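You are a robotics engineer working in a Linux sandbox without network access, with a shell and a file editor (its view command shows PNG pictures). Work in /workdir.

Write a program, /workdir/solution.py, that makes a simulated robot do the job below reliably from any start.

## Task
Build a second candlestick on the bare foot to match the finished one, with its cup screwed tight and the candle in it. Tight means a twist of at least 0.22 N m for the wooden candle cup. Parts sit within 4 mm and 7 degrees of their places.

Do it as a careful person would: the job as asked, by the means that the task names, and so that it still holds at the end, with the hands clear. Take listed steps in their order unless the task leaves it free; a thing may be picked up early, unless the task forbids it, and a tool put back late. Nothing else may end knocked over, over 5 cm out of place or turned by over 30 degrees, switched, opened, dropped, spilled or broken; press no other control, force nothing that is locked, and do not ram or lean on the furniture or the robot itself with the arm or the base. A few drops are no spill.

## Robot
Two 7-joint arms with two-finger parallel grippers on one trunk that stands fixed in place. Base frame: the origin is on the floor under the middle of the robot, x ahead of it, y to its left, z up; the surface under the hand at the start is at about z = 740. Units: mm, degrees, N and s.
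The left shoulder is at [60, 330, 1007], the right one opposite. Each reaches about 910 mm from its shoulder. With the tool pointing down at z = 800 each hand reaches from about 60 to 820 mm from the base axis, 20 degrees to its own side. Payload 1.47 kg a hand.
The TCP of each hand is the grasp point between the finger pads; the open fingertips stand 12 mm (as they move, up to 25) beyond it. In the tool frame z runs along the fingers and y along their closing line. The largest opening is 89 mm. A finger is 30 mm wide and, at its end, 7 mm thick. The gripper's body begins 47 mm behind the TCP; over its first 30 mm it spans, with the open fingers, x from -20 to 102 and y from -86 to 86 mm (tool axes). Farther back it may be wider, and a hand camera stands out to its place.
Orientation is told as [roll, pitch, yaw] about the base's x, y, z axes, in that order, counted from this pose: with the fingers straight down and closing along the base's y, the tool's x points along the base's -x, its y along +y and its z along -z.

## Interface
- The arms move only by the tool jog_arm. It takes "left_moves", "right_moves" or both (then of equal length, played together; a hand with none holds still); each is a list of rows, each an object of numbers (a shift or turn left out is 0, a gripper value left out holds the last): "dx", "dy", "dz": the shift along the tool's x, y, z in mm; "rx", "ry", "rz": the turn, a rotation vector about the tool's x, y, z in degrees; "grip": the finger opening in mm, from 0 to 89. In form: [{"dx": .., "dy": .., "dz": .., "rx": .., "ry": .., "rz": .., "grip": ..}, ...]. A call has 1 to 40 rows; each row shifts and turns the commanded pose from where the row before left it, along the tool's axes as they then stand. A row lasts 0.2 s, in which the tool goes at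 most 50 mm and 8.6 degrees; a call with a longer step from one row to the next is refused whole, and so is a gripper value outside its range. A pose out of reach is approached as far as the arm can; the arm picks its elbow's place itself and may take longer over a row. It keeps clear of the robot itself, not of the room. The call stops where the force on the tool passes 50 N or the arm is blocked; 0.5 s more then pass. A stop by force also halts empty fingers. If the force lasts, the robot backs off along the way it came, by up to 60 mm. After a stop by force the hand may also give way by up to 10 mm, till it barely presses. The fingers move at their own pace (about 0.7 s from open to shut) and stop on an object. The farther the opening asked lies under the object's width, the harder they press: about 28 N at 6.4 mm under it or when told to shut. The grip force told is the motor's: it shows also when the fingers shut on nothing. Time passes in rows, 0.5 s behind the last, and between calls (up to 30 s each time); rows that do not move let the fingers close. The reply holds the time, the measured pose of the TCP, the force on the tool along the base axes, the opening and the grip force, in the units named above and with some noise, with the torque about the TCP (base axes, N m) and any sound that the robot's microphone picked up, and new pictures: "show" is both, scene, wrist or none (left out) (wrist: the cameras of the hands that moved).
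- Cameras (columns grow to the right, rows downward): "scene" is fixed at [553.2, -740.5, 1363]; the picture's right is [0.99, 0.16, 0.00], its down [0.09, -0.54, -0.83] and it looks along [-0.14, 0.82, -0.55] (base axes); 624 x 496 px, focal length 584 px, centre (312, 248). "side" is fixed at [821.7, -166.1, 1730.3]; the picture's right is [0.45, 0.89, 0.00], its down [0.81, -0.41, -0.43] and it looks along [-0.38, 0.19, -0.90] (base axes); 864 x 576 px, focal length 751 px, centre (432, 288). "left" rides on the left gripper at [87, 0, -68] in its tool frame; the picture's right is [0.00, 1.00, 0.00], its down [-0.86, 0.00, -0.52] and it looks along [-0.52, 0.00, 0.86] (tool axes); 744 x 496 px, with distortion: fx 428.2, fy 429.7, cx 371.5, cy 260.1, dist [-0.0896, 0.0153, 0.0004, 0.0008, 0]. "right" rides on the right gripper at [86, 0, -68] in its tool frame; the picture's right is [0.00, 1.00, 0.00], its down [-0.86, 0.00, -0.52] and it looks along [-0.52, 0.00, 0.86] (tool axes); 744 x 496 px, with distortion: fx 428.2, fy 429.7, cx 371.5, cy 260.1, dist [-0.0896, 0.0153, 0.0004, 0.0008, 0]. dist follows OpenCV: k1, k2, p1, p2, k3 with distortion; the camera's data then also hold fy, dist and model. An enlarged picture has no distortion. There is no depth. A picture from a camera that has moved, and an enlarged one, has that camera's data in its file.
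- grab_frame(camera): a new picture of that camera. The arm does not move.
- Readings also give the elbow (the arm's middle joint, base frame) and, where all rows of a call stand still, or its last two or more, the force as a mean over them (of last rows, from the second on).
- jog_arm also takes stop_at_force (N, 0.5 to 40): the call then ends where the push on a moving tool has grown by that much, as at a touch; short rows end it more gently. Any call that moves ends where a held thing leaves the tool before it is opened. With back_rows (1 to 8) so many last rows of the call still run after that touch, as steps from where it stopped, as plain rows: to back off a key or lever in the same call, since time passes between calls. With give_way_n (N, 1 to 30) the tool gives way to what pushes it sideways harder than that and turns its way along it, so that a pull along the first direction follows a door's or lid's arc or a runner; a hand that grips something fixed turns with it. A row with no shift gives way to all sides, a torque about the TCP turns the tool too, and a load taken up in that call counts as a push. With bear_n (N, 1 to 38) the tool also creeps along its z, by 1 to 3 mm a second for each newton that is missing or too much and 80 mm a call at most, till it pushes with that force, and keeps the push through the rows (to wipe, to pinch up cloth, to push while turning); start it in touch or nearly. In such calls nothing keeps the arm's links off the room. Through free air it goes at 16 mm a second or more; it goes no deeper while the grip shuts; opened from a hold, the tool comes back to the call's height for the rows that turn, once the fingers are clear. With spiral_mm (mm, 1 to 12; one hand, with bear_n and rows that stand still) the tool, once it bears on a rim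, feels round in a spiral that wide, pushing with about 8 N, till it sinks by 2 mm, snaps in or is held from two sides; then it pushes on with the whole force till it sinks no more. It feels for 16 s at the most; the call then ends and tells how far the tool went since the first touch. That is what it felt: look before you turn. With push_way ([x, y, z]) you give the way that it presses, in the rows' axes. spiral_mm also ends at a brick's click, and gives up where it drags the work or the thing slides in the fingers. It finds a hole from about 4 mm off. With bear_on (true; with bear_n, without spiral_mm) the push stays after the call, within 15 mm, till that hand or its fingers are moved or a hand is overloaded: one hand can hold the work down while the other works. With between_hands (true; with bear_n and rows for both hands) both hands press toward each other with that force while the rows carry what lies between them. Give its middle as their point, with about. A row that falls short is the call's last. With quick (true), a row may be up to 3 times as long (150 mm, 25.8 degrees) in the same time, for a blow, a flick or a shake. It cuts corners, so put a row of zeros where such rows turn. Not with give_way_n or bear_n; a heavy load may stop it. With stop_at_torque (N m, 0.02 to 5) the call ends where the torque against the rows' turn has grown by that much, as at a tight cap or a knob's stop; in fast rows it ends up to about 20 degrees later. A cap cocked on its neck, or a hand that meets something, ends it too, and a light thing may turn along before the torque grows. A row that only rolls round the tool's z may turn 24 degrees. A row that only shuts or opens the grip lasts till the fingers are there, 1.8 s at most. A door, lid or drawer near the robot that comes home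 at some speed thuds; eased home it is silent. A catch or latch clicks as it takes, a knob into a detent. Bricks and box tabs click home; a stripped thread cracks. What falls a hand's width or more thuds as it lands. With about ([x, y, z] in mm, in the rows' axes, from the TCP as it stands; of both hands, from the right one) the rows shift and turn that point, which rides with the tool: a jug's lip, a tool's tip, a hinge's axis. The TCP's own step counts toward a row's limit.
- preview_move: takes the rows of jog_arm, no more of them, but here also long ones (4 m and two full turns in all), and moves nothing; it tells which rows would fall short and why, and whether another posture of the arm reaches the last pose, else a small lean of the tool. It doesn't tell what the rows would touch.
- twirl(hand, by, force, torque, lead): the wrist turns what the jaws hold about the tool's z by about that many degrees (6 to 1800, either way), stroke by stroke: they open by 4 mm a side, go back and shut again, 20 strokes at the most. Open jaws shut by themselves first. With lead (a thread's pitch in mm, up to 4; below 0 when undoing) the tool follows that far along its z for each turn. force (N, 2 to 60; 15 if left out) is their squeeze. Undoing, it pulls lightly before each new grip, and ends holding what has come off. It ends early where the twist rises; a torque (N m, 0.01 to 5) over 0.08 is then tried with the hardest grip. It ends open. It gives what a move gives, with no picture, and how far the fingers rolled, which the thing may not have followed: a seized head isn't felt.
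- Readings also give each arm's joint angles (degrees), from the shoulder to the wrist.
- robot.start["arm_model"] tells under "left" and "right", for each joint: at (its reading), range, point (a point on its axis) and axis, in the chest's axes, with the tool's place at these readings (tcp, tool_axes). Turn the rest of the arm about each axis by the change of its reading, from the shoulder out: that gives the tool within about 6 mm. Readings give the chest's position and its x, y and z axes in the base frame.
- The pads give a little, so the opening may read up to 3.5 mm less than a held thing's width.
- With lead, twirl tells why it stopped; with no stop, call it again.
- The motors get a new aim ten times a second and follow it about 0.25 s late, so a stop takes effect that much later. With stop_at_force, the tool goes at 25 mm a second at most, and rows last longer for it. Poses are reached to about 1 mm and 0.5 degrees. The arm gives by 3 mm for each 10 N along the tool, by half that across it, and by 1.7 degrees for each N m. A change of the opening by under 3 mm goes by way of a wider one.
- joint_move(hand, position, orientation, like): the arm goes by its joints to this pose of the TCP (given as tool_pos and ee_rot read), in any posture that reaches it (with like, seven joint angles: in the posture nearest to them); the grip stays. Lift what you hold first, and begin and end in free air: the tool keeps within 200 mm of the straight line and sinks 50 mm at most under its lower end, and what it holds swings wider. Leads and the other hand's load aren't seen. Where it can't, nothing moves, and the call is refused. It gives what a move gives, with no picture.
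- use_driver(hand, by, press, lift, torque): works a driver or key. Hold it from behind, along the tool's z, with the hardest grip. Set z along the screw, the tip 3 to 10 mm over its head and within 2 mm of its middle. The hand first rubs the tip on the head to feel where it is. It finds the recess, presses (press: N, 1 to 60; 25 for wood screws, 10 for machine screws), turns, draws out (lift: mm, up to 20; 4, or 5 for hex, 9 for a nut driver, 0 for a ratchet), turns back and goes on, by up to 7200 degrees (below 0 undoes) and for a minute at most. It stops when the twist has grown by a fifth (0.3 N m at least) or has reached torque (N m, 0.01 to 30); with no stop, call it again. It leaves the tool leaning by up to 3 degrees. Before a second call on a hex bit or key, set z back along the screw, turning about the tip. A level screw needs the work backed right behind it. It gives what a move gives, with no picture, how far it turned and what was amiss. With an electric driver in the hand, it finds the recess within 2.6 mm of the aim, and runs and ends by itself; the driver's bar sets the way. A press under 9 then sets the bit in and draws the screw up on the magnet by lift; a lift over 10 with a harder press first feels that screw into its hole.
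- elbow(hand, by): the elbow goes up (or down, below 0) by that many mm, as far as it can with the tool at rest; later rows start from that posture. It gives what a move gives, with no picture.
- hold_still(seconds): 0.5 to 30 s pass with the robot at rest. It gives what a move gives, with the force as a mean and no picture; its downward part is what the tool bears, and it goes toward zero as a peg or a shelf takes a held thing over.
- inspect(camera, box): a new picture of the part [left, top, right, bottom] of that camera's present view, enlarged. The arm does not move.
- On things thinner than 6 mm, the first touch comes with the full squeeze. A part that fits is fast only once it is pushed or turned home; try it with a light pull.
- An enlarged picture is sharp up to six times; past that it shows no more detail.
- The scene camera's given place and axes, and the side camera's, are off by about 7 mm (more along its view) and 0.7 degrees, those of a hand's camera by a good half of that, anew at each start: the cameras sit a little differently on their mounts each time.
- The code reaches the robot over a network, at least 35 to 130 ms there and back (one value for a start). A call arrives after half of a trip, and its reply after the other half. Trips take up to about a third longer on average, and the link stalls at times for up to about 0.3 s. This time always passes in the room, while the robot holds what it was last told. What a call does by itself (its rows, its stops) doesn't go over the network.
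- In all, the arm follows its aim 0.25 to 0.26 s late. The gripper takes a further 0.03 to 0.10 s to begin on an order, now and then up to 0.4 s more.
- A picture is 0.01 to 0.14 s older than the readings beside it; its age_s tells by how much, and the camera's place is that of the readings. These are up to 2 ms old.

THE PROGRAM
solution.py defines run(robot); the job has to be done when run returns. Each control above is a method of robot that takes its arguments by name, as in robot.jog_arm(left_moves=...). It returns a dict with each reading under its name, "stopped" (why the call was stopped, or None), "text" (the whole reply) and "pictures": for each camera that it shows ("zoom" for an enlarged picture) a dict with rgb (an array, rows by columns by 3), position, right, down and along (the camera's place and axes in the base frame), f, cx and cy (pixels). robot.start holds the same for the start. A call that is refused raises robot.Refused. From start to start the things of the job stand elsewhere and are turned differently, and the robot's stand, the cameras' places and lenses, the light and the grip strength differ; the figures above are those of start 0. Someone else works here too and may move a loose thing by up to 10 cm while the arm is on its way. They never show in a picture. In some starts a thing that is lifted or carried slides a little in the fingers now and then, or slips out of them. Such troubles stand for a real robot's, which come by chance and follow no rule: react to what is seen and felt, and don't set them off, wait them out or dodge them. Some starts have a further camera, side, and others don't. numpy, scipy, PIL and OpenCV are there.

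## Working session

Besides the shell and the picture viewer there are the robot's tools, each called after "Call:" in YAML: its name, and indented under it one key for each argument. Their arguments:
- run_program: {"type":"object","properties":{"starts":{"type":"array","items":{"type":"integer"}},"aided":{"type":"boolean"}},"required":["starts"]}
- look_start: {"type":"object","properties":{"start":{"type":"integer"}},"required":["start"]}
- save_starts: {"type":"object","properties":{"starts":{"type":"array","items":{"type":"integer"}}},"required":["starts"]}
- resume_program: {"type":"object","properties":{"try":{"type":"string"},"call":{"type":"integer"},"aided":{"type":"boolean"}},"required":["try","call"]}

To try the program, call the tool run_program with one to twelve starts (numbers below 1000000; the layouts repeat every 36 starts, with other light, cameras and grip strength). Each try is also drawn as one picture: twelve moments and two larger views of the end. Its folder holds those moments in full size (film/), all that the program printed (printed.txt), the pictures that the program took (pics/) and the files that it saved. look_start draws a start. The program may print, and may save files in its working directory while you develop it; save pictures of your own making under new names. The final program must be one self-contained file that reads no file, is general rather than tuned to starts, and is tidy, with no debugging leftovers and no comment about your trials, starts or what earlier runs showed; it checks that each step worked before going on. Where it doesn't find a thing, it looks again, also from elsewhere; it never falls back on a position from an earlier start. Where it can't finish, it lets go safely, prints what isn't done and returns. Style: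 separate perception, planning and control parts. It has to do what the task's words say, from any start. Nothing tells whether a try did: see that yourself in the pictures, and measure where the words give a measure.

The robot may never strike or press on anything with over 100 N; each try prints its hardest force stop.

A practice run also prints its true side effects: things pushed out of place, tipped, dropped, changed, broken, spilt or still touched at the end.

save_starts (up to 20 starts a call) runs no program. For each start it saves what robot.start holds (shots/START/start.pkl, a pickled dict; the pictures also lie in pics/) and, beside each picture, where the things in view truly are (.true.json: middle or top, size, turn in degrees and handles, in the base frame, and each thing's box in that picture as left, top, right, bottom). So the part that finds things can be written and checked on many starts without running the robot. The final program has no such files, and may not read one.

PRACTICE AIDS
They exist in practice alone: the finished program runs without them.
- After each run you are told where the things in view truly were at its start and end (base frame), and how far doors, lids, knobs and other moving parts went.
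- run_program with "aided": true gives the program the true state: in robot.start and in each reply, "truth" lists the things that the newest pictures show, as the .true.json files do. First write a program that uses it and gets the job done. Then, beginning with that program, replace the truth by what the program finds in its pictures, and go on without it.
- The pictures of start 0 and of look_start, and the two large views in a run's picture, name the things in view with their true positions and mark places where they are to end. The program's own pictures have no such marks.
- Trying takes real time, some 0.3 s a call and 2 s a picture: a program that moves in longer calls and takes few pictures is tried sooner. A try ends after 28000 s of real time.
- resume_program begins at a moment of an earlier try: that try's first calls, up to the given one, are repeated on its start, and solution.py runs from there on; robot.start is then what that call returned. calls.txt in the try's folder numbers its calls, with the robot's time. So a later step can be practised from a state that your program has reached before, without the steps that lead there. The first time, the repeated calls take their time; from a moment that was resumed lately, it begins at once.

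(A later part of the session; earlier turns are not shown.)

```bash
cd /workdir && cat src/a_head.py src/b_parts.py src/f_hand.py
```

```text
"""Build a second candlestick on the bare foot, to match the finished one.

Perception fits the outlines of turned parts to pictures, planning chooses grasps and
collision-free postures, and control moves the hands and checks every step.
Lengths are in mm and forces in N; positions are in the base frame unless noted.
"""
import contextlib
import functools
import itertools
import math
from dataclasses import dataclass, field

import cv2
import numpy as np
from scipy import linalg, ndimage
from scipy.spatial.transform import Rotation

UP = np.array([0.0, 0.0, 1.0])
TOOL_DOWN = np.diag([-1.0, 1.0, -1.0])
TABLE_Z = 740.0
CAMERA_ON_HAND = np.array([86.5, 0.0, -68.0])
HANDS = ("left", "right")


class Setback(Exception):
    """A step did not go as planned; it is worth looking again and retrying."""


class GiveUp(Exception):
    """The job cannot be finished."""


def unit(vector):
    return vector / np.maximum(np.linalg.norm(vector, axis=-1, keepdims=True), 1e-12)


def turn(rotation_vector):
    return Rotation.from_rotvec(rotation_vector).as_matrix()


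def angle_between(a, b):
    return math.degrees(math.acos(np.clip(unit(a) @ unit(b), -1.0, 1.0)))


def tool_rotation(heading, lean):
    """Tool axes for fingers that lean towards a heading, with the camera below them."""
    return Rotation.from_euler("ZY", [heading, -lean], degrees=True).as_matrix() @ TOOL_DOWN


# --------------------------------------------------------------------------------------
# The things of the job
# --------------------------------------------------------------------------------------

class Shape:
    """A turned part, given by its profile: (radius, height) from the bottom round to the top.

    The pads close on its width with their lowest corner at pad_height; roughness is how far
    its outline strays from the profile; tilts are those at which it can lie when it has fallen.
    """

    CELL = 0.5

    def __init__(self, name, looks, profile, width=0.0, pad_height=0.0, roughness=0.15, tilts=()):
        self.name, self.looks, self.width, self.pad_height = name, looks, width, pad_height
        self.roughness, self.tilts = roughness, tilts
        self.profile = np.array(profile, float)
        self.radius, self.height = self.profile.max(0)
        wide = self.profile[self.profile[:, 0] >= self.radius - 1.0, 1]
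        self.band = wide.min(), wide.max()
        sides = np.roll(self.profile, -1, 0) - self.profile
        self.normals = unit(sides[:, ::-1] * [1.0, -1.0])
        section = np.zeros((int(self.height / self.CELL) + 2, int(self.radius / self.CELL) + 2), np.uint8)
        cv2.fillPoly(section, [np.round(self.profile / self.CELL).astype(np.int32)], 1)
        self.section = ndimage.binary_erosion(np.hstack([section[:, :1], section]))[:, 1:]

    def fallen_ways(self):
        """(tilt, heading) of the ways in which it may lie."""
        return [(tilt, heading) for tilt in self.tilts
                for heading in range(0, 1 if tilt == 180 else 360 if 180 in self.tilts else 180, 15)]

    def contains(self, points):
        """Which points, given in the part's own frame, lie inside its material."""
        rows = np.round(points[..., 2] / self.CELL).astype(int)
        columns = np.round(np.hypot(points[..., 0], points[..., 1]) / self.CELL).astype(int)
        return self.section[np.clip(rows, 0, len(self.section) - 1),
                            np.minimum(columns, self.section.shape[1] - 1)]


def arc(middle, radii, first, last, count):
    angles = np.radians(np.linspace(first, last, count))
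    return [tuple(point) for point in middle + radii * np.c_[np.cos(angles), np.sin(angles)]]


def twist_profile(length):
    return [(BORE, 0), (20.3, 0), (20.3, 3), (19.8, 3.5), (19.8, length - 3.5), (20.3, length - 3), (20.3, length),
            (BORE, length)]


@dataclass(frozen=True)
class Looks:
    """How much lighter, redder and bluer than the table a thing is, and how clear its edges."""
    lighter: tuple = (-9.0, 9.0)
    redder: tuple = (-9.0, 9.0)
    bluer: tuple = (-9.0, 9.0)
    least_merit: float = 0.55


WOOD = Looks(lighter=(-9.0, -0.33), redder=(-0.02, 0.4), bluer=(-9.0, 0.04))
GREEN = Looks(redder=(-9.0, -0.12))
PINK = Looks(redder=(0.18, 9.0), bluer=(0.04, 9.0))
PALE = Looks(lighter=(-0.46, 9.0), redder=(-0.15, 0.26), least_merit=0.45)
WREATHED = Looks(lighter=(-9.0, -0.6), bluer=(-9.0, 0.0), least_merit=0.3)
METAL = Looks(bluer=(0.03, 9.0), least_merit=0.2)

DISC_TOP, BOSS_TOP, BOSS_RADIUS, ROD_TOP, ROD_RADIUS = 14.0, 30.0, 29.0, 199.5, 4.0
RING_MIDDLE, CUP_FLOOR, BORE = 40.0, 19.0, 4.6
DISC_PROFILE = [(0, 0), (58, 0), (60, 3), (60, 10), (57, DISC_TOP)]

FOOT = Shape("foot", WOOD, DISC_PROFILE + [
    (BOSS_RADIUS, DISC_TOP), (BOSS_RADIUS, 28), (27, BOSS_TOP), (ROD_RADIUS, BOSS_TOP),
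    (ROD_RADIUS, 198), (2.7, ROD_TOP), (0, ROD_TOP)], 2 * ROD_RADIUS, 40.0)
RING = Shape("ring", GREEN, arc((40.5, 8.5), (8.5, 8.5), -90, 240, 12), 17.0, 2.5, roughness=1.2)
BELL = Shape("bell", WOOD, [(BORE, 0), (27, 0), (27, 9.5), (25, 11.3), (21, 13.3), (18.7, 16.5), (17.7, 20),
                              (BORE, 20)], 52.0, 1.0, tilts=(90, 180))
LONG_TWIST = Shape("long twist", WOOD, twist_profile(62), 40.0, 20.0, roughness=0.4, tilts=(90,))
BEAD = Shape("bead", PALE, [(BORE, 0), *arc((0, 13), (25.7, 16.6), -51.5, 51.5, 11), (BORE, 26)], 50.0, 2.5,
             tilts=(90,))
SHORT_TWIST = Shape("short twist", WOOD, twist_profile(38), 40.0, 4.0, roughness=0.4, tilts=(90,))
COLLAR = Shape("collar", PINK, [(BORE, 0), (23, 0), (24.5, 1.5), (24.5, 10.5), (23, 12), (BORE, 12)], 48.0, 1.0, tilts=(90,))
CUP = Shape("cup", WOOD, [(0, 0), (14.5, 0), (14.5, 2), (11.5, 8), (23.5, 12), (27.5, 16), (27.5, 31),
                            (26.5, 32), (23.5, 32), (23.5, CUP_FLOOR), (0, CUP_FLOOR)], 55.0, 10.0,
            tilts=(47, 90, 180))
CANDLE = Shape("candle", PALE, [(0, 0), (20.7, 0), (22.5, 1.8), (22.5, 73), (21, 75), (0, 75)], 45.0, 35.0,
               tilts=(90, 180))
TIN = Shape("tin", METAL, [(0, 0), (54, 0), (54, 118), (0, 118)], roughness=0.6)

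COLUMN = (BELL, LONG_TWIST, BEAD, SHORT_TWIST, COLLAR, CUP)
PARTS = (RING, *COLUMN, CANDLE)
SEATS = dict(zip(COLUMN, itertools.accumulate((part.height for part in COLUMN), initial=BOSS_TOP)))
SEATS.update({RING: DISC_TOP, CANDLE: SEATS[CUP] + CUP_FLOOR})

# The cup first rests on its thread. The finger inside the ring stops on the boss, and the ring
# drifts towards the fingers as it drops from there.
LANDINGS = {**SEATS, CUP: SEATS[CUP] + 5.0, RING: BOSS_TOP - 4.0}
RING_DRIFT = 2.0


def candlestick(name, parts):
    """The foot with the given parts of its column on it, as one shape."""
    profile = [tuple(point) for point in FOOT.profile if point[0] > BORE]
    for part in parts:
        if part is not RING:
            profile += [(r, z + SEATS[part]) for r, z in part.profile if r > BORE]
    top = profile[-1][1]
    rod = [(ROD_RADIUS, top), *FOOT.profile[-3:]] if top < ROD_TOP else [(0, top)]
    hold = (BELL.width, BOSS_TOP + 4.0) if BELL in parts else (FOOT.width, FOOT.pad_height)
    return Shape(name, WREATHED, [(0, 0), *profile, *rod], *hold, roughness=0.25)


FINISHED = candlestick("finished candlestick", PARTS)


# --------------------------------------------------------------------------------------
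# Control
# --------------------------------------------------------------------------------------

class Link:
    """Calls the robot and keeps its newest readings."""

    def __init__(self, robot):
        self.robot = robot
        self.readings = dict(robot.start)

    def call(self, control, **arguments):
        try:
            reply = getattr(self.robot, control)(**arguments)
        except self.robot.Refused as refusal:
            raise Setback(f"{control} was refused: {refusal}") from refusal
        self.readings.update(reply)
        return reply


class Hand:
    """Moves one arm and its gripper, and notices when what it holds is gone."""

    def __init__(self, link, name):
        self.link, self.name = link, name
        self.model = ArmModel(link.readings["arm_model"][name], np.array(link.readings["chest position"]))
        self.planner = Planner(self.model)
        self.grasp = None
        self.safe_height = TABLE_Z + FINISHED.height + LIFT

    def reading(self, what):
        return np.array(self.link.readings[f"{self.name}_{what}"], float)

    @property
    def position(self):
        return self.reading("tool_pos")

    @property
    def rotation(self):
        return Rotation.from_euler("xyz", self.reading("ee_rot"), degrees=True).as_matrix() @ TOOL_DOWN

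    @property
    def posture(self):
        return self.reading("joint angles")

    @property
    def opening(self):
        return float(self.reading("opening"))

    @property
    def load_pose(self):
        return self.grasp.part_pose(self.position, self.rotation)

    @property
    def load_level(self):
        return self.load_pose.base[2] - TABLE_Z

    def call(self, control, **arguments):
        """Calls a control and returns why it was stopped, if it was."""
        stopped = self.link.call(control, **arguments)["stopped"]
        if self.grasp and "left the tool" in (stopped or ""):
            self.link.call("hold_still", seconds=1.0)
        if self.grasp and self.opening < self.grasp.width - 9.0:
            lost, self.grasp = self.grasp.shape, None
            raise Setback(f"the {lost.name} slipped out of the {self.name} hand")
        return stopped

    def jog(self, rows, **options):
        for first in range(0, len(rows), 40):
            stopped = self.call("jog_arm", **{f"{self.name}_moves": rows[first:first + 40]}, **options)
            if stopped:
                return stopped
        return None

    def feel_towards(self, position, rotation=None, step=25.0, **options):
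        """Goes straight to a pose in rows of about the given step, unless it is stopped."""
        start = self.rotation
        shift = position - self.position
        twist = np.zeros(3) if rotation is None else Rotation.from_matrix(start.T @ rotation).as_rotvec()
        count = max(1, math.ceil(np.linalg.norm(shift) / step), math.ceil(np.linalg.norm(twist) / 0.12))
        rows = []
        for row in range(count):
            values = np.r_[(start @ turn(twist * row / count)).T @ shift, np.degrees(twist)] / count
            rows.append(dict(zip(("dx", "dy", "dz", "rx", "ry", "rz"), values.tolist())))
        return self.jog(rows, **options)

    def glide(self, position, rotation=None, step=25.0, **options):
        """Goes straight to a pose through what should be free air."""
        if self.feel_towards(position, rotation, step, **options):
            raise Setback(f"the {self.name} hand met something")

    def settle(self, position, rotation, tolerance=0.65, **options):
        """Corrects the pose until it reads right."""
        for _ in range(6):
            miss = np.linalg.norm((self.position - position) * [1.0, 1.0, 0.7])
            if miss < tolerance and Rotation.from_matrix(self.rotation.T @ rotation).magnitude() < 0.012:
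                return
            self.glide(position, rotation, **options)

    def press(self, force, rows=3, **options):
        """Creeps straight down until the tool bears with the force."""
        return self.jog([{"dz": 0.0}] * rows, bear_n=force, push_way=(self.rotation.T @ -UP).tolist(), **options)

    def roll(self, angle, step=22.0, **options):
        """Turns the tool about its own z; clockwise, seen from behind, for a positive angle."""
        count = math.ceil(abs(angle) / step)
        return self.jog([{"rz": angle / count} for _ in range(count)], **options)

    def grip(self, opening):
        self.jog([{"grip": float(np.clip(opening, 0.0, 89.0))}])

    def close(self, grasp):
        self.grip(0.0)
        if abs(self.opening - grasp.width) > 6.0:
            raise Setback(f"the {self.name} hand did not get hold of the {grasp.shape.name}")

    def let_go(self):
        self.grasp = None
        self.grip(self.opening + 10.0)

    def put_down_here(self):
        """Lowers what it holds, and lets go once that rests on something."""
        if self.feel_towards(self.position - (self.load_level + 5.0) * UP, step=3.0, stop_at_force=3.0):
            self.let_go()

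    def rise(self):
        """Goes straight up to the height from which it came down."""
        if self.position[2] < self.safe_height - 3.0:
            self.glide(np.r_[self.position[:2], self.safe_height], step=18.0)

    def travel(self, goal, posts, likely_posts):
        """Goes to a posture by a route that clears the posts and, if it can, the likely ones too."""
        balls = gripper_balls(self.opening)
        if self.grasp:
            balls = np.vstack([balls, self.grasp.load_balls(slide=12.0)])
        routes = (self.planner.route(self.posture, goal, balls, posts + likely_posts[:count])
                  for count in range(len(likely_posts), -1, -1))
        route = next(filter(None, routes), None)
        if route is None:
            raise Setback(f"no free route for the {self.name} arm")
        for leg_end in route:
            start = self.posture
            count = math.ceil(np.max(np.abs(leg_end - start) / [30, 30, 30, 30, 70, 70, 70]))
            for posture in np.linspace(start, leg_end, count + 1)[1:]:
                position, rotation, _, _ = self.model.forward(posture)
                angles = Rotation.from_matrix(rotation[0] @ TOOL_DOWN).as_euler("xyz", degrees=True)
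                stopped = self.call("joint_move", hand=self.name, position=position[0].tolist(),
                                    orientation=angles.tolist(), like=posture.tolist())
                self.safe_height = self.position[2]
                if stopped:
                    raise Setback(f"the {self.name} arm was stopped on its way")
```

```bash
cd /workdir && cat src/e_plan.py
```

```text
# --------------------------------------------------------------------------------------
# Planning
# --------------------------------------------------------------------------------------

HAND_OUTLINE = np.array([(95, 0, -70), (107, 0, -90), (-20, 0, -50), (-55, 0, -87), (-55, 0, -122)], float)
HEADINGS = np.arange(0.0, 360.0, 10.0)
LIFT = 100.0


def fingertip(opening):
    """How far the fingertips stand beyond the TCP; they swing on an arc as they close."""
    sine = 0.645 - (89.0 - opening) / 110.0
    return 12.3 + 55.0 * (math.sqrt(1.0 - sine * sine) - 0.7644)


def gripper_balls(opening):
    """Balls (x, y, z, radius) in the tool frame that cover the hand above its pads' ends."""
    tip, half = fingertip(opening), opening / 2.0
    balls = []
    for side in (-1, 1):
        balls += [(x, side * (half + 3.5), tip - back, 4.5)
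                  for x in (-11.5, -4, 4, 11.5) for back in (4.5, 12, 20, 28, 35)]
        balls += [(0, side * (half + 8), tip - back, 9) for back in (16, 28)]
        balls += [(0, side * (half + 14), tip - 46, 15), (0, side * (half + 28), tip - 60, 13),
                  (0, side * (half / 2 + 42), tip - 82, 14), (0, side * 48, -168, 12)]
        for y in (12, 36):
            balls += [(-8, side * y, -60, 13), (15, side * y, -60, 13), (2, side * y, -84, 26)]
        balls += [(0, side * 22, -112, 34), (0, side * 16, -140, 38)]
        balls += [(x, side * 12, z, 8) for x in (-48, -38) for z in (-94, -105, -116)]
    balls += [(54, 0, -114, 9), (70, 0, -103, 9), (90, 0, -86, 21), (0, 0, -175, 42),
              (0, 0, -215, 48), (0, 0, -260, 52)]
    return np.array(balls, float)


def clearance(centres, radii, posts):
    """Least gap of the balls (..., n, 3) to each upright post (x, y, radius, bottom, top)."""
    centres = centres[..., None, :].astype(np.float32)
    posts = np.asarray(posts, np.float32)
    across = np.hypot(centres[..., 0] - posts[:, 0], centres[..., 1] - posts[:, 1]) - posts[:, 2]
    along = np.maximum(centres[..., 2] - posts[:, 4], posts[:, 3] - centres[..., 2])
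    gap = np.hypot(np.maximum(across, 0), np.maximum(along, 0)) + np.minimum(np.maximum(across, along), 0)
    return (gap - radii[:, None]).min(-2)


class ArmModel:
    """Kinematics of one arm, for many postures at once (joint angles in degrees)."""

    STRETCHED_ELBOW = 23.0

    def __init__(self, description, chest):
        self.zero = np.array(description["at"], float)
        self.limits = np.array(description["range"], float)
        self.points = np.array(description["point"], float) + chest
        self.axes = unit(np.array(description["axis"], float))
        self.tcp = np.array(description["tcp"], float) + chest
        self.tool_axes = Rotation.from_matrix(np.array(description["tool_axes"]).T).as_matrix()
        self.shoulder = self.points[1]
        wrist = self.tool_axes.T @ (self.points[5] - self.tcp)
        self.wrist = wrist * UP
        self.reach = np.linalg.norm(np.diff(self.points[[1, 3, 5]], axis=0), axis=1).sum() + np.hypot(*wrist[:2])

    def forward(self, postures):
        """TCP, tool axes, and each joint's point and axis."""
        angles = np.radians(np.atleast_2d(postures) - self.zero)
        rotation = np.tile(np.eye(3), (len(angles), 1, 1))
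        shift = np.zeros((len(angles), 3))
        points, axes = [], []
        for point, axis, angle in zip(self.points, self.axes, angles.T):
            points.append(rotation @ point + shift)
            axes.append(rotation @ axis)
            cross = np.cross(np.eye(3), axis)
            angle = angle[:, None, None]
            rotation = rotation @ (np.eye(3) + np.sin(angle) * cross
                                   + (1 - np.cos(angle)) * (cross @ cross))
            shift = points[-1] - rotation @ point
        return (rotation @ self.tcp + shift, rotation @ self.tool_axes,
                np.stack(points, 1), np.stack(axes, 1))

    def solve(self, positions, rotations, seeds, steps=30):
        """Postures for tool poses, keeping each seed's upper-arm roll; and which were found."""
        postures = np.array(np.atleast_2d(seeds), float)
        free = [0, 1, 3, 4, 5, 6]
        for _ in range(steps):
            tcp, axes_now, points, axes = self.forward(postures)
            twist = Rotation.from_matrix(rotations @ axes_now.transpose(0, 2, 1)).as_rotvec()
            error = np.hstack([(positions - tcp) / 300.0, twist])
            miss = np.linalg.norm(error, axis=1)
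            if miss.max() < 1e-4:
                break
            jacobian = np.concatenate([np.cross(axes, tcp[:, None] - points) / 300.0, axes], 2)[:, free]
            damping = (1e-5 + 0.02 * miss ** 2)[:, None, None] * np.eye(6)
            step = np.degrees(np.linalg.solve(jacobian @ jacobian.transpose(0, 2, 1) + damping,
                                              jacobian @ error[..., None])[..., 0])
            postures[:, free] += step / np.maximum(1.0, np.abs(step).max(1, keepdims=True) / 30.0)
            postures[:, 3] = np.maximum(postures[:, 3], self.STRETCHED_ELBOW + 3.0)
        return postures, miss < 2e-3

    def bearing(self, position):
        """Heading from the shoulder to a position."""
        offset = np.asarray(position)[..., :2] - self.shoulder[:2]
        return np.degrees(np.arctan2(offset[..., 1], offset[..., 0]))

    def postures_for(self, positions, rotations, rolls=(0.0, -35.0, 35.0)):
        """All the ways found to reach each pose: the pose's index and the posture."""
        index = np.tile(np.arange(len(positions)), 2 * len(rolls))
        seeds = np.tile([0.0, 25.0, 0.0, 105.0, 0.0, 55.0, 0.0], (len(index), 1))
        seeds[:, 2] = np.repeat(rolls, 2 * len(positions))
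        seeds[:, 0] = self.axes[0, 2] * (self.bearing(positions[index]) - self.bearing(
            self.forward(seeds)[2][:, 4]))
        flipped = (np.arange(len(index)) // len(positions)) % 2 == 1
        _, tool, _, axes = self.forward(seeds)
        wanted = rotations[index][:, :, 2]
        hinge = unit(np.cross(axes[:, 4], wanted)) * np.sign(
            np.sum(np.cross(axes[:, 4], tool[:, :, 2]) * axes[:, 5], 1, keepdims=True))
        hinge[flipped] *= -1
        seeds[:, 4] = self._turn_onto(axes[:, 5], hinge, axes[:, 4])
        _, tool, _, axes = self.forward(seeds)
        seeds[:, 5] += self._turn_onto(tool[:, :, 2], wanted, axes[:, 5])
        _, tool, _, axes = self.forward(seeds)
        seeds[:, 6] += self._turn_onto(tool[:, :, 0], rotations[index][:, :, 0], axes[:, 6])
        postures, found = self.solve(positions[index], rotations[index], seeds)
        postures = (postures + 180.0) % 360.0 - 180.0
        found &= self.slack(postures) > 0
        return index[found], postures[found]

    @staticmethod
    def _turn_onto(start, end, axis):
        return np.degrees(np.arctan2(np.sum(np.cross(start, end) * axis, 1), np.sum(start * end, 1)))

    def roll_left(self, posture):
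        """How far the tool can still roll on about its z, and how far back."""
        roll = posture[6] * np.sign(self.axes[6] @ self.tool_axes[:, 2])
        reach = np.abs(self.limits[6]).min() - 13.0
        return reach - roll, reach + roll

    def slack(self, postures):
        """Degrees left before a joint's limit or a singular posture."""
        to_limits = np.minimum(postures - self.limits[:, 0], self.limits[:, 1] - postures).min(-1)
        return np.minimum.reduce([to_limits - 4.0, postures[..., 3] - self.STRETCHED_ELBOW - 8.0,
                                  np.abs(postures[..., 5]) - 8.0])

    def balls(self, postures, hand_balls):
        """Centres and radii of the balls that cover the hand, then the wrist and forearm."""
        tcp, tool, points, axes = self.forward(postures)
        hand = tcp[:, None] + hand_balls[:, :3] @ tool.transpose(0, 2, 1)
        elbow, wrist, hinge = points[:, 3], points[:, 4], axes[:, 5]
        arm = [wrist - 35 * hinge, wrist + 35 * hinge]
        arm += [wrist + share * (elbow - wrist) for share in (0.25, 0.5, 0.75, 1.0)]
        radii = np.r_[hand_balls[:, 3], 62, 62, 75, 80, 85, 85]
        return np.concatenate([hand, np.stack(arm, 1)], 1), radii


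@dataclass
class Grasp:
    """How a hand holds a part: the tool's axes in the part's frame, and its base in the tool's."""
    shape: Shape
    axes: np.ndarray
    anchor: np.ndarray
    width: float
    spare: float
    tilt: float = 0.0
    was_tried: bool = False

    @classmethod
    def standing(cls, shape, lean, side=0.0, spare=24.0):
        """The part's axis runs through the pads' lowest corner, or their middle if upright."""
        axes = tool_rotation(0.0, lean)
        corner = np.array([15.0 * np.sign(lean), side * RING_MIDDLE, fingertip(shape.width)])
        pad_height = max(shape.pad_height, (axes @ corner)[2] - np.min(HAND_OUTLINE @ axes[2]) + 10.0)
        if pad_height > max(shape.pad_height, shape.band[1] - 12.0):
            return None
        anchor = corner + axes.T @ np.array([np.sign(lean), 0.0, -pad_height])
        return cls(shape, axes, anchor, shape.width, spare)

    @classmethod
    def fallen(cls, shape, axes, along_pad, height, spare):
        """The given point of the pads' ends meets the part's axis at a height."""
        width = shape.height if abs(axes[2, 1]) > 0.5 else shape.width
        anchor = np.array([along_pad, 0.0, fingertip(width) - 5.0]) - axes[2] * height
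        return cls(shape, axes, anchor, width, spare)

    @property
    def gape(self):
        return min(89.0, self.width + self.spare)

    def tool_pose(self, pose, heading):
        """Where the tool is for a pose of the part; a tilted part sets the heading itself."""
        if np.hypot(*pose.axis[:2]) > 0.01:
            heading = math.degrees(math.atan2(pose.axis[1], pose.axis[0]))
        tilt = angle_between(pose.axis, UP)
        rotation = Rotation.from_euler("ZY", [heading, tilt], degrees=True).as_matrix() @ self.axes
        return pose.base - rotation @ self.anchor, rotation

    def part_pose(self, position, rotation):
        return Pose(position + rotation @ self.anchor, rotation @ self.axes[2])

    def take(self, pose, position, rotation):
        """Notes where the part stood as the fingers closed; they bring it to their middle."""
        across = self.anchor[1]
        self.anchor = rotation.T @ (pose.base - position)
        self.anchor[1] = across
        self.tilt = round(angle_between(pose.axis, UP))

    def follow(self, pose, position, rotation):
        """Takes over the pose in which the part was seen, with the tool at the given one."""
        self.anchor = rotation.T @ (pose.base - position)
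        self.axes = self.axes @ turn(np.cross(rotation.T @ pose.axis, self.axes[2]))

    def clears_table(self, tilt):
        position, rotation = self.tool_pose(Pose.resting(self.shape, np.zeros(2), tilt), 0.0)
        tips = np.array([(x, 0.0, fingertip(self.width)) for x in (-15.0, 15.0)])
        return (rotation[2, 2] < -0.4 and position[2] + np.min(tips @ rotation[2]) > TABLE_Z + 1.5
                and position[2] + np.min(HAND_OUTLINE @ rotation[2]) > TABLE_Z + 8.0)

    def load_balls(self, slide=0.0):
        """Small balls in the tool frame, all round the held part and the way it may slide."""
        angles = np.arange(8) * math.pi / 4.0
        circle = self.shape.radius * np.c_[np.cos(angles), np.sin(angles), 0.0 * angles]
        points = np.vstack([circle + z * UP for z in np.linspace(-slide, self.shape.height, 3)] + [-slide * UP])
        return np.c_[self.anchor + points @ self.axes, np.full(len(points), 4.0)]


@dataclass
class Stance:
    """A pose of the part, the hand's heading, and the posture at the top of a straight way down."""
    pose: Pose
    heading: float
    top: np.ndarray
    cost: float


class Planner:
    """Chooses postures and routes for one arm among upright posts."""

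    TRANSIT_GAP = 22.0
    PARKED = np.array([-25.0, -36.0, 0.0, 128.0, 0.0, 88.0, -120.0])
    MAST = (40.0, 0.0, 45.0, TABLE_Z, 2000.0)
    TABLE = (0.0, 0.0, 5000.0, 0.0, TABLE_Z)

    def __init__(self, model):
        self.model = model
        self.own_base = (*model.shoulder[:2], 70.0, TABLE_Z, model.shoulder[2] + 70.0)

    def posts_of_arm(self, posture):
        centres, radii = self.model.balls(posture, np.array([(0, 0, -30, 90), (40, 0, -110, 90),
                                                             (0, 0, -220, 70)], float))
        return [(x, y, r, z - r, z + r) for (x, y, z), r in zip(centres[0], radii)]

    def gaps(self, postures, hand_balls, posts):
        """For each posture, the gaps of hand and arm to each post, the table and the robot."""
        centres, radii = self.model.balls(postures, hand_balls)
        to_wrist = len(hand_balls) + 2
        return np.hstack([clearance(centres, radii, [*posts, self.MAST, self.TABLE]),
                          clearance(centres[:, :to_wrist], radii[:to_wrist], [self.own_base])])

    def stances(self, grasp, ways, rise, opening, posts, least_gap=4.0):
        """Of the ways (pose, heading), those to which the grasp can come straight down."""
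        positions, rotations = map(np.array, zip(*(grasp.tool_pose(*way) for way in ways)))
        hand_balls = gripper_balls(opening)
        centres = positions[:, None] + hand_balls[:, :3] @ rotations.transpose(0, 2, 1)
        hand_gap = clearance(centres, hand_balls[:, 3], [*posts, self.MAST, self.own_base]).min(1)
        stretch = np.linalg.norm(positions + rotations @ self.model.wrist - self.model.shoulder, axis=1)
        clear = np.flatnonzero((hand_gap >= least_gap) & (stretch < self.model.reach))
        if not len(clear):
            return []
        index, postures = self.model.postures_for(positions[clear], rotations[clear])
        index = clear[index]
        slack, arm_gap = np.full((2, len(index)), np.inf)
        swing = np.zeros(len(index))
        for height in np.linspace(0.0, rise, 2 + int(rise // 45)) if len(index) else ():
            raised, found = self.model.solve(positions[index] + height * UP, rotations[index], postures, 8)
            swing = np.maximum(swing, np.abs(raised - postures).max(1))
            postures = raised
            slack = np.minimum(slack, np.where(found, self.model.slack(postures), -1.0))
            arm_gap = np.minimum(arm_gap, self.gaps(postures, hand_balls[:0], posts).min(1))
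        good = (slack > 0) & (arm_gap > 8.0) & (swing < 35.0)
        inward = np.sum(rotations[index, :2, 2] * unit(self.model.shoulder[:2] - positions[index, :2]), 1)
        cost = (np.maximum(0.0, 22.0 - hand_gap[index]) * 0.25 + np.maximum(0.0, 22.0 - slack) * 0.2
                + np.maximum(0.0, 45.0 - arm_gap) * 0.05 + np.abs(postures[:, 2]) * 0.02 + swing * 0.04
                + np.maximum(0.0, inward + 0.3) * 2.5 + (postures[:, 5] < 0) * 2.0)
        return [Stance(*ways[index[i]], postures[i], cost[i]) for i in np.flatnonzero(good)]

    def route(self, start, goal, hand_balls, posts):
        """Postures that lead from start to goal with room to spare, or None."""
        ends = np.array([start, goal])
        needed = np.minimum(self.gaps(ends, hand_balls, posts).min(0) - 2.0, self.TRANSIT_GAP)
        for stops in self.detours(ends):
            route = [start, *stops, goal]
            line = np.vstack([np.linspace(a, b, 2 + int(np.abs(b - a).max() / 3.0))
                              for a, b in zip(route, route[1:])])
            if (self.gaps(line, hand_balls, posts) >= needed).all():
                return route[1:]
        return None

    def detours(self, ends):
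        """Ever longer ways between two postures, as the postures to pass through."""
        yield []
        positions, rotations, _, _ = self.model.forward(ends)
        inward = unit((self.model.shoulder - positions) * [1, 1, 0])
        for height, back in ((60, 0), (120, 0), (180, 0), (120, 80), (240, 80), (240, 160), (320, 160)):
            raised, found = self.model.solve(positions + height * UP + back * inward, rotations, ends)
            found &= self.model.slack(raised) > -3.0
            yield from (raised[keep] for keep in ([0], [1], [0, 1]) if found[keep].all())
        folded = ends.copy()
        folded[:, 1:4] = self.PARKED[1:4]
        yield folded


@dataclass
class Move:
    """Which hand takes a thing, how, and where it takes it."""
    hand: str
    grasp: Grasp
    source: Stance
    target: Stance

    @property
    def cost(self):
        return self.source.cost + self.target.cost + 0.02 * np.abs(self.source.top - self.target.top).max()

    @property
    def ends_on_stick(self):
        return self.target.pose.base[2] > TABLE_Z + 1.0 and self.target.pose.axis[2] > 0.99


def cheapest(moves):
    return min(moves, key=lambda move: move.cost, default=None)


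def pairings(hand, grasp, sources, targets):
    return [Move(hand, grasp, *pair) for pair in itertools.product(sources[:10], targets[:10])]


class Tactics:
    """Chooses the next move from what the scene holds."""

    def __init__(self, scene, planners):
        self.scene, self.planners = scene, planners
        self.failures = []

    def next_move(self, part):
        """The next move towards getting a part onto the stick, or None."""
        if part is not CANDLE and not self.can_screw(0.0 if self.scene.built else 6.0):
            return self.sliding_stick(lambda: self.can_screw(10.0))
        return self.fetching(part) or self.sliding_stick(
            lambda: (part is CANDLE or self.can_screw(6.0)) and self.fetching(part))

    def fetching(self, part):
        pose, thing = self.scene.pose(part.name), self.scene.things[part.name]
        if not thing.tilt:
            return self.mounting(part, pose) or self.bringing_near(part, pose)
        return self.righting(part, pose, thing.tilt)

    def posts(self, hand, without=()):
        other = next(planner for name, planner in self.planners.items() if name != hand)
        return self.scene.posts(without) + other.posts_of_arm(other.PARKED)

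    def stances(self, hand, *demands):
        """The planner's stances, best first; one in which a step has failed counts as worse."""
        stances = self.planners[hand].stances(*demands)
        for stance, (its_hand, posture) in itertools.product(stances, self.failures):
            stance.cost += 3.0 * (its_hand == hand and np.abs(stance.top - posture).max() < 25.0)
        return sorted(stances, key=lambda stance: stance.cost)

    def on_table(self, hand, grasp, poses, rise=LIFT):
        """Stances for taking a part from, or setting it at, any of the poses."""
        ways = [(pose, heading) for pose in poses
                for heading in (HEADINGS if abs(pose.axis[2]) > 0.99 else [0.0])]
        return self.stances(hand, grasp, ways, rise, grasp.gape, self.posts(hand, [grasp.shape.name]))

    def on_stick(self, hand, grasp):
        """Stances for lowering a part to its seat."""
        part, planner = grasp.shape, self.planners[hand]
        seat = Pose(self.scene.seat(part).base + UP * (BOSS_TOP - DISC_TOP) * (part is RING))
        posts = self.posts(hand, [part.name, FOOT.name])
        if part not in (CUP, CANDLE):
            posts.append((*seat.base[:2], ROD_RADIUS, TABLE_Z, TABLE_Z + ROD_TOP))
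        rise = max(TABLE_Z + ROD_TOP + 35.0 - seat.base[2], 50.0)
        stances = self.stances(hand, grasp, [(seat, heading) for heading in HEADINGS], rise,
                               part.width + 10.0, posts, 3.0)
        return [stance for stance in stances if part is not CUP or planner.model.roll_left(stance.top)[0] > 150.0]

    @staticmethod
    def grasps(shape, leans, spare=24.0):
        sides = (-1.0, 1.0) if shape is RING else (0.0,)
        return filter(None, (Grasp.standing(shape, lean, side, spare) for lean in leans for side in sides))

    def mounting(self, part, pose):
        """The best move that takes a standing part straight to its seat, or None."""
        usual, others = ((0,), (0,)) if part is CUP else ((40,), (40, 45, 50, 55))
        for leans, spare in ((usual, 24.0), (others, 13.0)):
            moves = []
            for hand, grasp in itertools.product(self.planners, self.grasps(part, leans, spare)):
                sources = self.on_table(hand, grasp, [pose])
                moves += pairings(hand, grasp, sources, sources and self.on_stick(hand, grasp))
            if moves:
                return cheapest(moves)
        return None

    def free_spots(self, part, hand, near):
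        """Roomy spots on the table that are handy for an arm, the nearer ones first."""
        spots = np.mgrid[300.0:760.0:30.0, -420.0:421.0:30.0].reshape(2, -1).T
        room = self.scene.room_at(spots, [part.name]) - part.radius
        handy = np.linalg.norm(spots - self.planners[hand].model.shoulder[:2], axis=1) - 500.0
        cost = np.abs(handy) + 0.3 * np.linalg.norm(spots - near[:2], axis=1) - 4.0 * np.minimum(room, 70.0)
        chosen = []
        for index in np.argsort(cost):
            if room[index] > 20.0 and all(np.linalg.norm(spots[index] - spot) > 70.0 for spot in chosen):
                chosen.append(spots[index])
        return chosen[:8]

    def setting_down(self, hand, grasp, tilt, near, is_good=lambda pose: True):
        """Stances for setting a held part down at a tilt, in the first free spot that is good."""
        for spot in self.free_spots(grasp.shape, hand, near):
            poses = [Pose.resting(grasp.shape, spot, tilt, heading) for heading in (HEADINGS if tilt else [0.0])]
            for stance in self.on_table(hand, grasp, poses)[:6 if tilt else 1]:
                if is_good(stance.pose):
                    return [stance]
        return []

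    def bringing_near(self, part, pose):
        """A move that takes a standing part to where it can be mounted from, or None."""
        for grasp in self.grasps(part, (40, 50, 20, 0, -30, -45, -55, -65), 14.0):
            for hand in self.planners:
                sources = self.on_table(hand, grasp, [pose], 85.0)
                targets = sources and self.setting_down(hand, grasp, 0.0, pose.base,
                                                        lambda there: self.mounting(part, there))
                if targets:
                    return cheapest(pairings(hand, grasp, sources, targets))
        return None

    @staticmethod
    def grasps_of_fallen(part, tilt, end_tilt):
        """For each way to turn the hand, the most central hold that clears the table at both tilts.

        A part that is only to be carried may also be taken by its two ends.
        """
        leans = (0, -20, 20, -30, 30, -40, 35, -45, 40, -50, 45, -55, 50, -60, -65)
        spread = min(np.ptp(part.band) / 2.0 - 2.0, 14.0)
        ways = [(tool_rotation(90.0 - 90.0 * side, lean + side * tilt), np.mean(part.band), spread)
                for lean in leans for side in (1, -1)]
        if tilt == end_tilt == 90.0:
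            ways += [(turn(math.radians(lean) * UP) @ [[0, 0, 1], [side, 0, 0], [0, side, 0]], part.height / 2.0, 0.0)
                     for lean in (0, -30, 30, -50, 50, -62, 62) for side in (1, -1)]
        for spare, (axes, middle, spread) in itertools.product((24.0, 11.0), ways):
            holds = sorted(itertools.product((0.0, -6.0, 6.0, -11.0, 11.0), np.linspace(-spread, spread, 5)),
                           key=lambda hold: abs(hold[0]) + 0.5 * abs(hold[1]))
            grasps = (Grasp.fallen(part, axes, along, middle + up, spare) for along, up in holds)
            yield from itertools.islice((grasp for grasp in grasps
                                         if grasp.clears_table(tilt) and grasp.clears_table(end_tilt)), 1)

    def righting(self, part, pose, tilt, may_turn=True):
        """A move that stands a fallen part up, or at least brings it nearer to that, or None."""
        poses = [pose] if 180 in part.tilts else [pose, pose.reversed(part)]
        is_squat = part.height < 1.3 * part.radius
        ends = [end for end in ((0.0, 47.0, 68.0, 90.0) if is_squat else (0.0, 90.0)) if end < tilt - 30.0]
        ends += [tilt] * may_turn
        for end in ends:
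            def is_good(there):
                return end < min(tilt, 90.0) or self.righting(part, there, end, False)

            for grasp, hand in itertools.product(self.grasps_of_fallen(part, tilt, end), self.planners):
                sources = self.on_table(hand, grasp, poses)
                targets = sources and self.setting_down(hand, grasp, end, pose.base, is_good)
                if targets:
                    return cheapest(pairings(hand, grasp, sources, targets))
        return None

    def screwing(self, hand):
        """Stances for turning the cup from above."""
        apart = np.linalg.norm(self.scene.pose(FOOT.name).base - self.scene.pose(FINISHED.name).base)
        has_room = apart > HAND_OUTLINE[:, 0].max() + CUP.radius + 10.0
        return self.on_stick(hand, Grasp.standing(CUP, 0)) if has_room else []

    def can_screw(self, margin):
        """Whether a hand could turn the cup even if the foot stood farther off by the margin."""
        for hand, planner in self.planners.items():
            outward = unit((self.scene.pose(FOOT.name).base - planner.model.shoulder) * [1, 1, 0])
            with self.scene.supposing(FOOT.name, margin * outward):
                if self.screwing(hand):
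                    return True
        return False

    def sliding_stick(self, is_good):
        """The shortest slide of the stick over the table after which things are good, or None."""
        base = self.scene.pose(FOOT.name).base
        room_now = self.scene.room_at(base[None, :2], [FOOT.name])[0]
        for length, angle in itertools.product((25.0, 35.0, 45.0, 70.0, 100.0, 140.0), range(90, 450, 30)):
            shift = turn(math.radians(angle) * UP)[:, 0] * length
            path = np.linspace(base, base + shift, 8)[:, :2]
            if self.scene.room_at(path, [FOOT.name]).min() < min(FOOT.radius + 8.0, room_now - 1.0):
                continue
            with self.scene.supposing(FOOT.name, shift):
                helps = is_good()
            move = helps and cheapest(self.slides(shift))
            if move:
                return move
        return None

    def slides(self, shift):
        """Moves that take hold of the stick low down and slide it, keeping the hand's heading."""
        def stances(hand, grasp):
            ways = [(self.scene.pose(FOOT.name), heading) for heading in HEADINGS]
            return self.stances(hand, grasp, ways, ROD_TOP, grasp.gape, self.posts(hand), 2.0)

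        for hand, grasp in itertools.product(self.planners, self.grasps(self.scene.stick, (40, 55))):
            sources = stances(hand, grasp)
            with self.scene.supposing(FOOT.name, shift):
                targets = stances(hand, grasp)
            yield from (Move(hand, grasp, source, target) for source, target in itertools.product(sources, targets)
                        if source.heading == target.heading and np.abs(source.top - target.top).max() < 35.0)
```

```bash
cd /workdir && cat src/g_job.py
```

```text
class Job:
    """Builds the candlestick step by step, and looks at the table anew after every setback."""

    MOST_STEPS = 70
    MOST_SETBACKS = 14
    HOVER = 45.0
    TIGHTENING_TORQUE = 0.38
    VIEWS = np.array([[12, -32, 0, 108, 0, 100, -165], [2, 1, 0, 90, 31, 88, -89], [28, -21, 0, 118, -17, 56, 34],
                      [36, 10, 0, 80, -29, 100, 115], [22, 12, 0, 72, 0, 92, 22]], float)
    OTHER_VIEWS = np.array([[-22, -1, 0, -2, 7, 3, 12], [21, -4, 0, 4, -4, -10, 10]], float)

    def __init__(self, robot):
        self.link = Link(robot)
        self.hands = {name: Hand(self.link, name) for name in HANDS}
        self.fixed_cameras = [camera for camera in robot.start["pictures"] if camera not in HANDS]
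        self.scene = Scene([*HANDS, *self.fixed_cameras])
        self.tactics = Tactics(self.scene, {name: hand.planner for name, hand in self.hands.items()})
        self.scene_is_stale = True
        self.last_held = None
        self.last_goal = None, None
        self.cup_is_tight = False

    # The course of the job

    def build(self):
        for _ in range(self.MOST_STEPS):
            try:
                if self.scene_is_stale:
                    self.survey()
                elif self.remaining():
                    self.advance()
                else:
                    return self.park()
            except Setback as setback:
                print(f"Setback: {setback}.")
                self.scene_is_stale = True
                self.tactics.failures.append(self.last_goal)
                if len(self.tactics.failures) > self.MOST_SETBACKS:
                    break
        raise GiveUp("too many attempts failed")

    def remaining(self):
        """What is still to do, in words."""
        steps = [f"put the {part.name} on" for part in PARTS if part not in self.scene.built]
        return steps + ["screw the cup tight"] * (not self.cup_is_tight)

    @property
    def next_part(self):
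        return next((part for part in PARTS if part not in self.scene.built), None)

    @property
    def laden_hand(self):
        return next((hand for hand in self.hands.values() if hand.grasp), None)

    def advance(self):
        if self.laden_hand:
            return self.resume_carrying(self.laden_hand)
        if CUP in self.scene.built and not self.cup_is_tight:
            return self.screw_cup()
        if self.next_part in self.scene.missing(None):
            return self.survey()
        move = self.tactics.next_move(self.next_part)
        if move is None:
            raise Setback(f"found no way to bring the {self.next_part.name} to the foot")
        hand = self.hands[move.hand]
        if move.grasp.shape is self.scene.stick:
            return self.slide_stick(hand, move)
        self.pick_up(hand, move)
        return self.mount(hand, move.target) if move.ends_on_stick else self.set_down(hand, move.target)

    def resume_carrying(self, hand):
        """Goes on with a part that is still held after a setback, or sets it down for a new try."""
        grasp = hand.grasp
        may_mount = grasp.shape is self.next_part and grasp.tilt == 0.0 and self.tactics.can_screw(0.0)
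        stances = may_mount and self.tactics.on_stick(hand.name, grasp)
        if stances and not grasp.was_tried:
            return self.mount(hand, stances[0])
        return self.put_away(hand)

    def put_away(self, hand):
        near = self.scene.pose(FOOT.name).base
        stances = self.tactics.setting_down(hand.name, hand.grasp, hand.grasp.tilt, near)
        if not stances:
            raise Setback(f"found no free spot for the {hand.grasp.shape.name}")
        self.set_down(hand, stances[0])

    def stop_safely(self):
        """Sets down what is held and takes the hands away, as far as that can be done."""
        with contextlib.suppress(Setback):
            self.withdraw()
            if self.laden_hand:
                self.put_away(self.laden_hand)
        with contextlib.suppress(Setback):
            if self.laden_hand:
                self.laden_hand.put_down_here()
            self.withdraw()
            self.park()

    # Looking

    def look(self, camera):
        hand = self.hands.get(camera)
        if hand:
            hand.call("hold_still", seconds=0.5)
        reply = self.link.call("grab_frame", camera=camera)
        picture = Picture(camera, reply["pictures"][camera], self.scene.adjustment.mounts)
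        if hand:
            picture.ride_on(hand.position, hand.rotation, hand.opening)
        return picture

    def look_around(self, change):
        """Pictures from the fixed cameras and from each free hand in each of the views."""
        self.park()
        pictures = [self.look(camera) for camera in self.fixed_cameras]
        for hand in self.hands.values():
            if not hand.grasp:
                hand.grip(89.0)
                for view in self.VIEWS + change:
                    self.travel(hand, view)
                    pictures.append(self.look(hand.name))
                self.park()
        return pictures

    def survey(self):
        """Finds the foot and the loose parts; if any is missing, looks again from elsewhere."""
        self.withdraw()
        held = self.laden_hand and self.laden_hand.grasp.shape
        is_first = self.scene.table is None
        for change in (0.0, *self.OTHER_VIEWS):
            pictures = self.look_around(change)
            if is_first:
                self.scene.first_survey(pictures)
            else:
                self.scene.survey(pictures, held, self.last_held)
            missing = self.scene.missing(held)
            if not missing:
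                break
        if {FOOT, FINISHED, self.next_part} & set(missing):
            raise GiveUp(f"could not find the {' and the '.join(shape.name for shape in missing)}")
        self.scene_is_stale = False

    def confirm(self, picture, name, in_front=()):
        """Checks that a thing is where it is expected, and takes its exact place from the picture."""
        fit = self.scene.sight(picture, name, 0.0, in_front)
        if fit.support < 0.52:
            raise Setback(f"the {name} is not where it was")
        self.scene.adjustment.solve()

    # Moving about

    def travel(self, hand, posture):
        other = next(other for other in self.hands.values() if other is not hand)
        held = [hand.grasp.shape.name] if hand.grasp else []
        self.last_goal = hand.name, posture
        hand.travel(posture, self.scene.posts(held) + other.planner.posts_of_arm(other.posture),
                    self.scene.likely_posts())

    def park(self, but=None):
        for hand in self.hands.values():
            if hand is not but and np.abs(hand.posture - Planner.PARKED).max() > 8.0:
                self.travel(hand, Planner.PARKED)

    def withdraw(self):
        for hand in self.hands.values():
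            if not hand.grasp:
                hand.let_go()
            hand.rise()

    # Handling

    def approach(self, hand, grasp, stance):
        """Brings the open fingers round a thing, checking on the way that it is still there."""
        name = grasp.shape.name
        self.park(but=hand)
        hand.grip(grasp.gape)
        self.travel(hand, stance.top)
        self.scene.put(grasp.shape, stance.pose, 1.0)
        for height in (self.HOVER, 0.0):
            position, rotation = grasp.tool_pose(self.scene.pose(name), stance.heading)
            hand.glide(position + height * UP, rotation, stop_at_force=8.0)
            self.confirm(self.look(hand.name), name)
        hand.settle(*grasp.tool_pose(self.scene.pose(name), stance.heading), 0.8, stop_at_force=6.0)

    def pick_up(self, hand, move):
        grasp = move.grasp
        self.approach(hand, grasp, move.source)
        hand.close(grasp)
        grasp.take(self.scene.pose(grasp.shape.name), hand.position, hand.rotation)
        hand.grasp, self.last_held = grasp, grasp.shape
        hand.rise()

    def set_down(self, hand, stance):
        grasp = hand.grasp
        self.park(but=hand)
        self.travel(hand, stance.top)
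        self.check_hold(hand, self.look(hand.name))
        position, rotation = grasp.tool_pose(stance.pose, stance.heading)
        hand.glide(position + 30.0 * UP, rotation, stop_at_force=6.0)
        hand.feel_towards(position - 6.0 * UP, rotation, 2.0, stop_at_force=3.0)
        self.scene.put(grasp.shape, Pose.resting(grasp.shape, hand.load_pose.base))
        self.scene_is_stale = grasp.tilt > 0.0
        hand.let_go()
        hand.grip(grasp.gape)
        hand.rise()

    def slide_stick(self, hand, move):
        self.approach(hand, move.grasp, move.source)
        hand.close(move.grasp)
        shift = move.target.pose.base - move.source.pose.base
        hand.glide(hand.position + shift, step=4.0, stop_at_force=15.0)
        self.scene.put(self.scene.stick, Pose(self.scene.pose(FOOT.name).base + shift))
        hand.grip(move.grasp.gape)
        hand.glide(hand.position + self.HOVER * UP)
        self.confirm(self.look(hand.name), FOOT.name)
        hand.rise()

    @staticmethod
    def check_hold(hand, picture):
        pose = held_pose(picture, hand.grasp.shape, hand.load_pose, hand.rotation[:, 1])
        hand.grasp.follow(pose, hand.position, hand.rotation)

    def mount(self, hand, stance):
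        """Lowers the held part over the rod, or into the cup, and leaves it on its seat."""
        grasp, part = hand.grasp, hand.grasp.shape
        self.park(but=hand)
        self.travel(hand, stance.top)
        picture = self.look(hand.name)
        self.check_hold(hand, picture)
        picture.cover(hand.position + grasp.load_balls()[:, :3] @ hand.rotation.T)
        self.confirm(picture, FOOT.name)
        grasp.was_tried = True
        self.thread_on(hand, stance.heading)
        self.lower(hand)
        if part is CUP and angle_between(hand.rotation[:, 2], -UP) < 2.0:
            self.spin_cup(hand)
        if part is not RING:
            self.scene.put(self.scene.stick, Pose.resting(self.scene.stick, hand.load_pose.base), 3.0)
        hand.let_go()
        hand.glide(hand.position + self.HOVER * UP, step=12.0)
        self.confirm_seated(self.look(hand.name), part)
        hand.rise()

    def thread_on(self, hand, heading):
        """Gets the held part over the rod's end or into the cup's rim, feeling for it if need be."""
        grasp, part = hand.grasp, hand.grasp.shape
        entry = SEATS[CUP] + CUP.height if part is CANDLE else ROD_TOP

        def tool_at(level):
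            position, rotation = grasp.tool_pose(Pose(self.scene.pose(FOOT.name).base + level * UP), heading)
            against_drift = RING_DRIFT * np.sign(grasp.anchor[1]) * rotation[:, 1] * (part is RING)
            return position + against_drift, rotation

        hand.glide(*tool_at(entry + 14.0), stop_at_force=4.0)
        hand.settle(*tool_at(entry + 3.0), stop_at_force=4.0)
        hand.feel_towards(*tool_at(max(entry - 12.0, LANDINGS[part] - 2.0)), 1.5, stop_at_force=3.0)
        entered = max(entry - 7.0, LANDINGS[part] + 2.5)
        if hand.load_level > entered:
            hand.press(4.0, spiral_mm=4.0)
        self.scene.put(self.scene.stick, self.scene.pose(FOOT.name), 1.5)
        if hand.load_level > entered:
            raise Setback(f"the {part.name} did not go on")

    @staticmethod
    def lower(hand):
        """Brings the held part down until it rests, and works it loose where it binds on the way."""
        part = hand.grasp.shape

        def rests_above(level, step, force):
            return hand.load_level > level and hand.feel_towards(hand.position - (hand.load_level - level) * UP,
                                                                 step=step, stop_at_force=force)

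        for push in (5.0, 8.0, 12.0, None):
            if not (rests_above(LANDINGS[part] + 6.0, 10.0, 8.0) or rests_above(LANDINGS[part] - 8.0, 1.5, 3.0)):
                raise Setback(f"the {part.name} met no seat")
            if hand.load_level < LANDINGS[part] + 10.0 or push is None:
                return
            hand.press(push, spiral_mm=2.0)

    def confirm_seated(self, picture, part):
        self.confirm(picture, FOOT.name, [(part, self.scene.seat(part))])
        seat = self.scene.seat(part)
        fit = fit_outline(picture, part, seat, np.diag([2.0, 2.0, 3.0]), (), self.scene.solids([part.name]))
        if fit.support < 0.5 or fit.pose.base[2] - seat.base[2] > (8.0 if part is CUP else 3.5):
            raise Setback(f"the {part.name} is not on its seat")
        self.scene.add_to_stick(part)

    # The cup's thread

    def screw_cup(self):
        """Runs the cup down its thread stroke by stroke, and then twists it tight."""
        options = [(stance.cost, name, stance) for name in HANDS for stance in self.tactics.screwing(name)]
        if not options:
            move = self.tactics.sliding_stick(lambda: self.tactics.can_screw(10.0))
            if move is None:
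                raise Setback("the cup is out of reach")
            return self.slide_stick(self.hands[move.hand], move)
        _, name, stance = min(options, key=lambda option: option[0])
        hand = self.hands[name]
        self.park(but=hand)
        hand.grip(CUP.width + 16.0)
        self.travel(hand, stance.top)
        for _ in range(8):
            self.regrip_cup(hand, hand.model.roll_left(hand.posture)[1])
            if self.spin_cup(hand):
                break
        stops = 0
        for _ in range(8):
            self.regrip_cup(hand, max(0.0, 90.0 - hand.model.roll_left(hand.posture)[0]))
            hand.press(12.0)
            stops = stops + 1 if hand.roll(42.0, 3.0, bear_n=12.0, stop_at_torque=self.TIGHTENING_TORQUE) else 0
            if stops == 2:
                break
        hand.grip(CUP.width + 16.0)
        hand.rise()
        if stops < 2:
            raise Setback("the cup did not become tight")
        self.cup_is_tight = True

    def regrip_cup(self, hand, back):
        """Opens, turns back, and takes hold of the cup again squarely from above."""
        grasp = Grasp.standing(CUP, 0)
        hand.grip(CUP.width + 16.0)
        hand.roll(-back)
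        self.scene.put(self.scene.stick, self.scene.pose(FOOT.name), 3.0)
        self.confirm(self.look(hand.name), FOOT.name)
        heading = math.degrees(math.atan2(-hand.rotation[1, 0], -hand.rotation[0, 0]))
        hand.settle(*grasp.tool_pose(Pose(self.scene.seat(CUP).base + 2.0 * UP), heading), stop_at_force=8.0)
        hand.close(grasp)

    @staticmethod
    def spin_cup(hand):
        """Turns the cup on as far as the wrist goes; tells whether it met its seat."""
        return hand.roll(hand.model.roll_left(hand.posture)[0], 20.0, bear_n=4.0, stop_at_torque=0.1)


def run(robot):
    job = Job(robot)
    try:
        job.build()
    except Exception as reason:
        print(f"Stopping: {reason}. Not done: {', '.join(job.remaining()) or 'take the hands away'}.")
        job.stop_safely()
```

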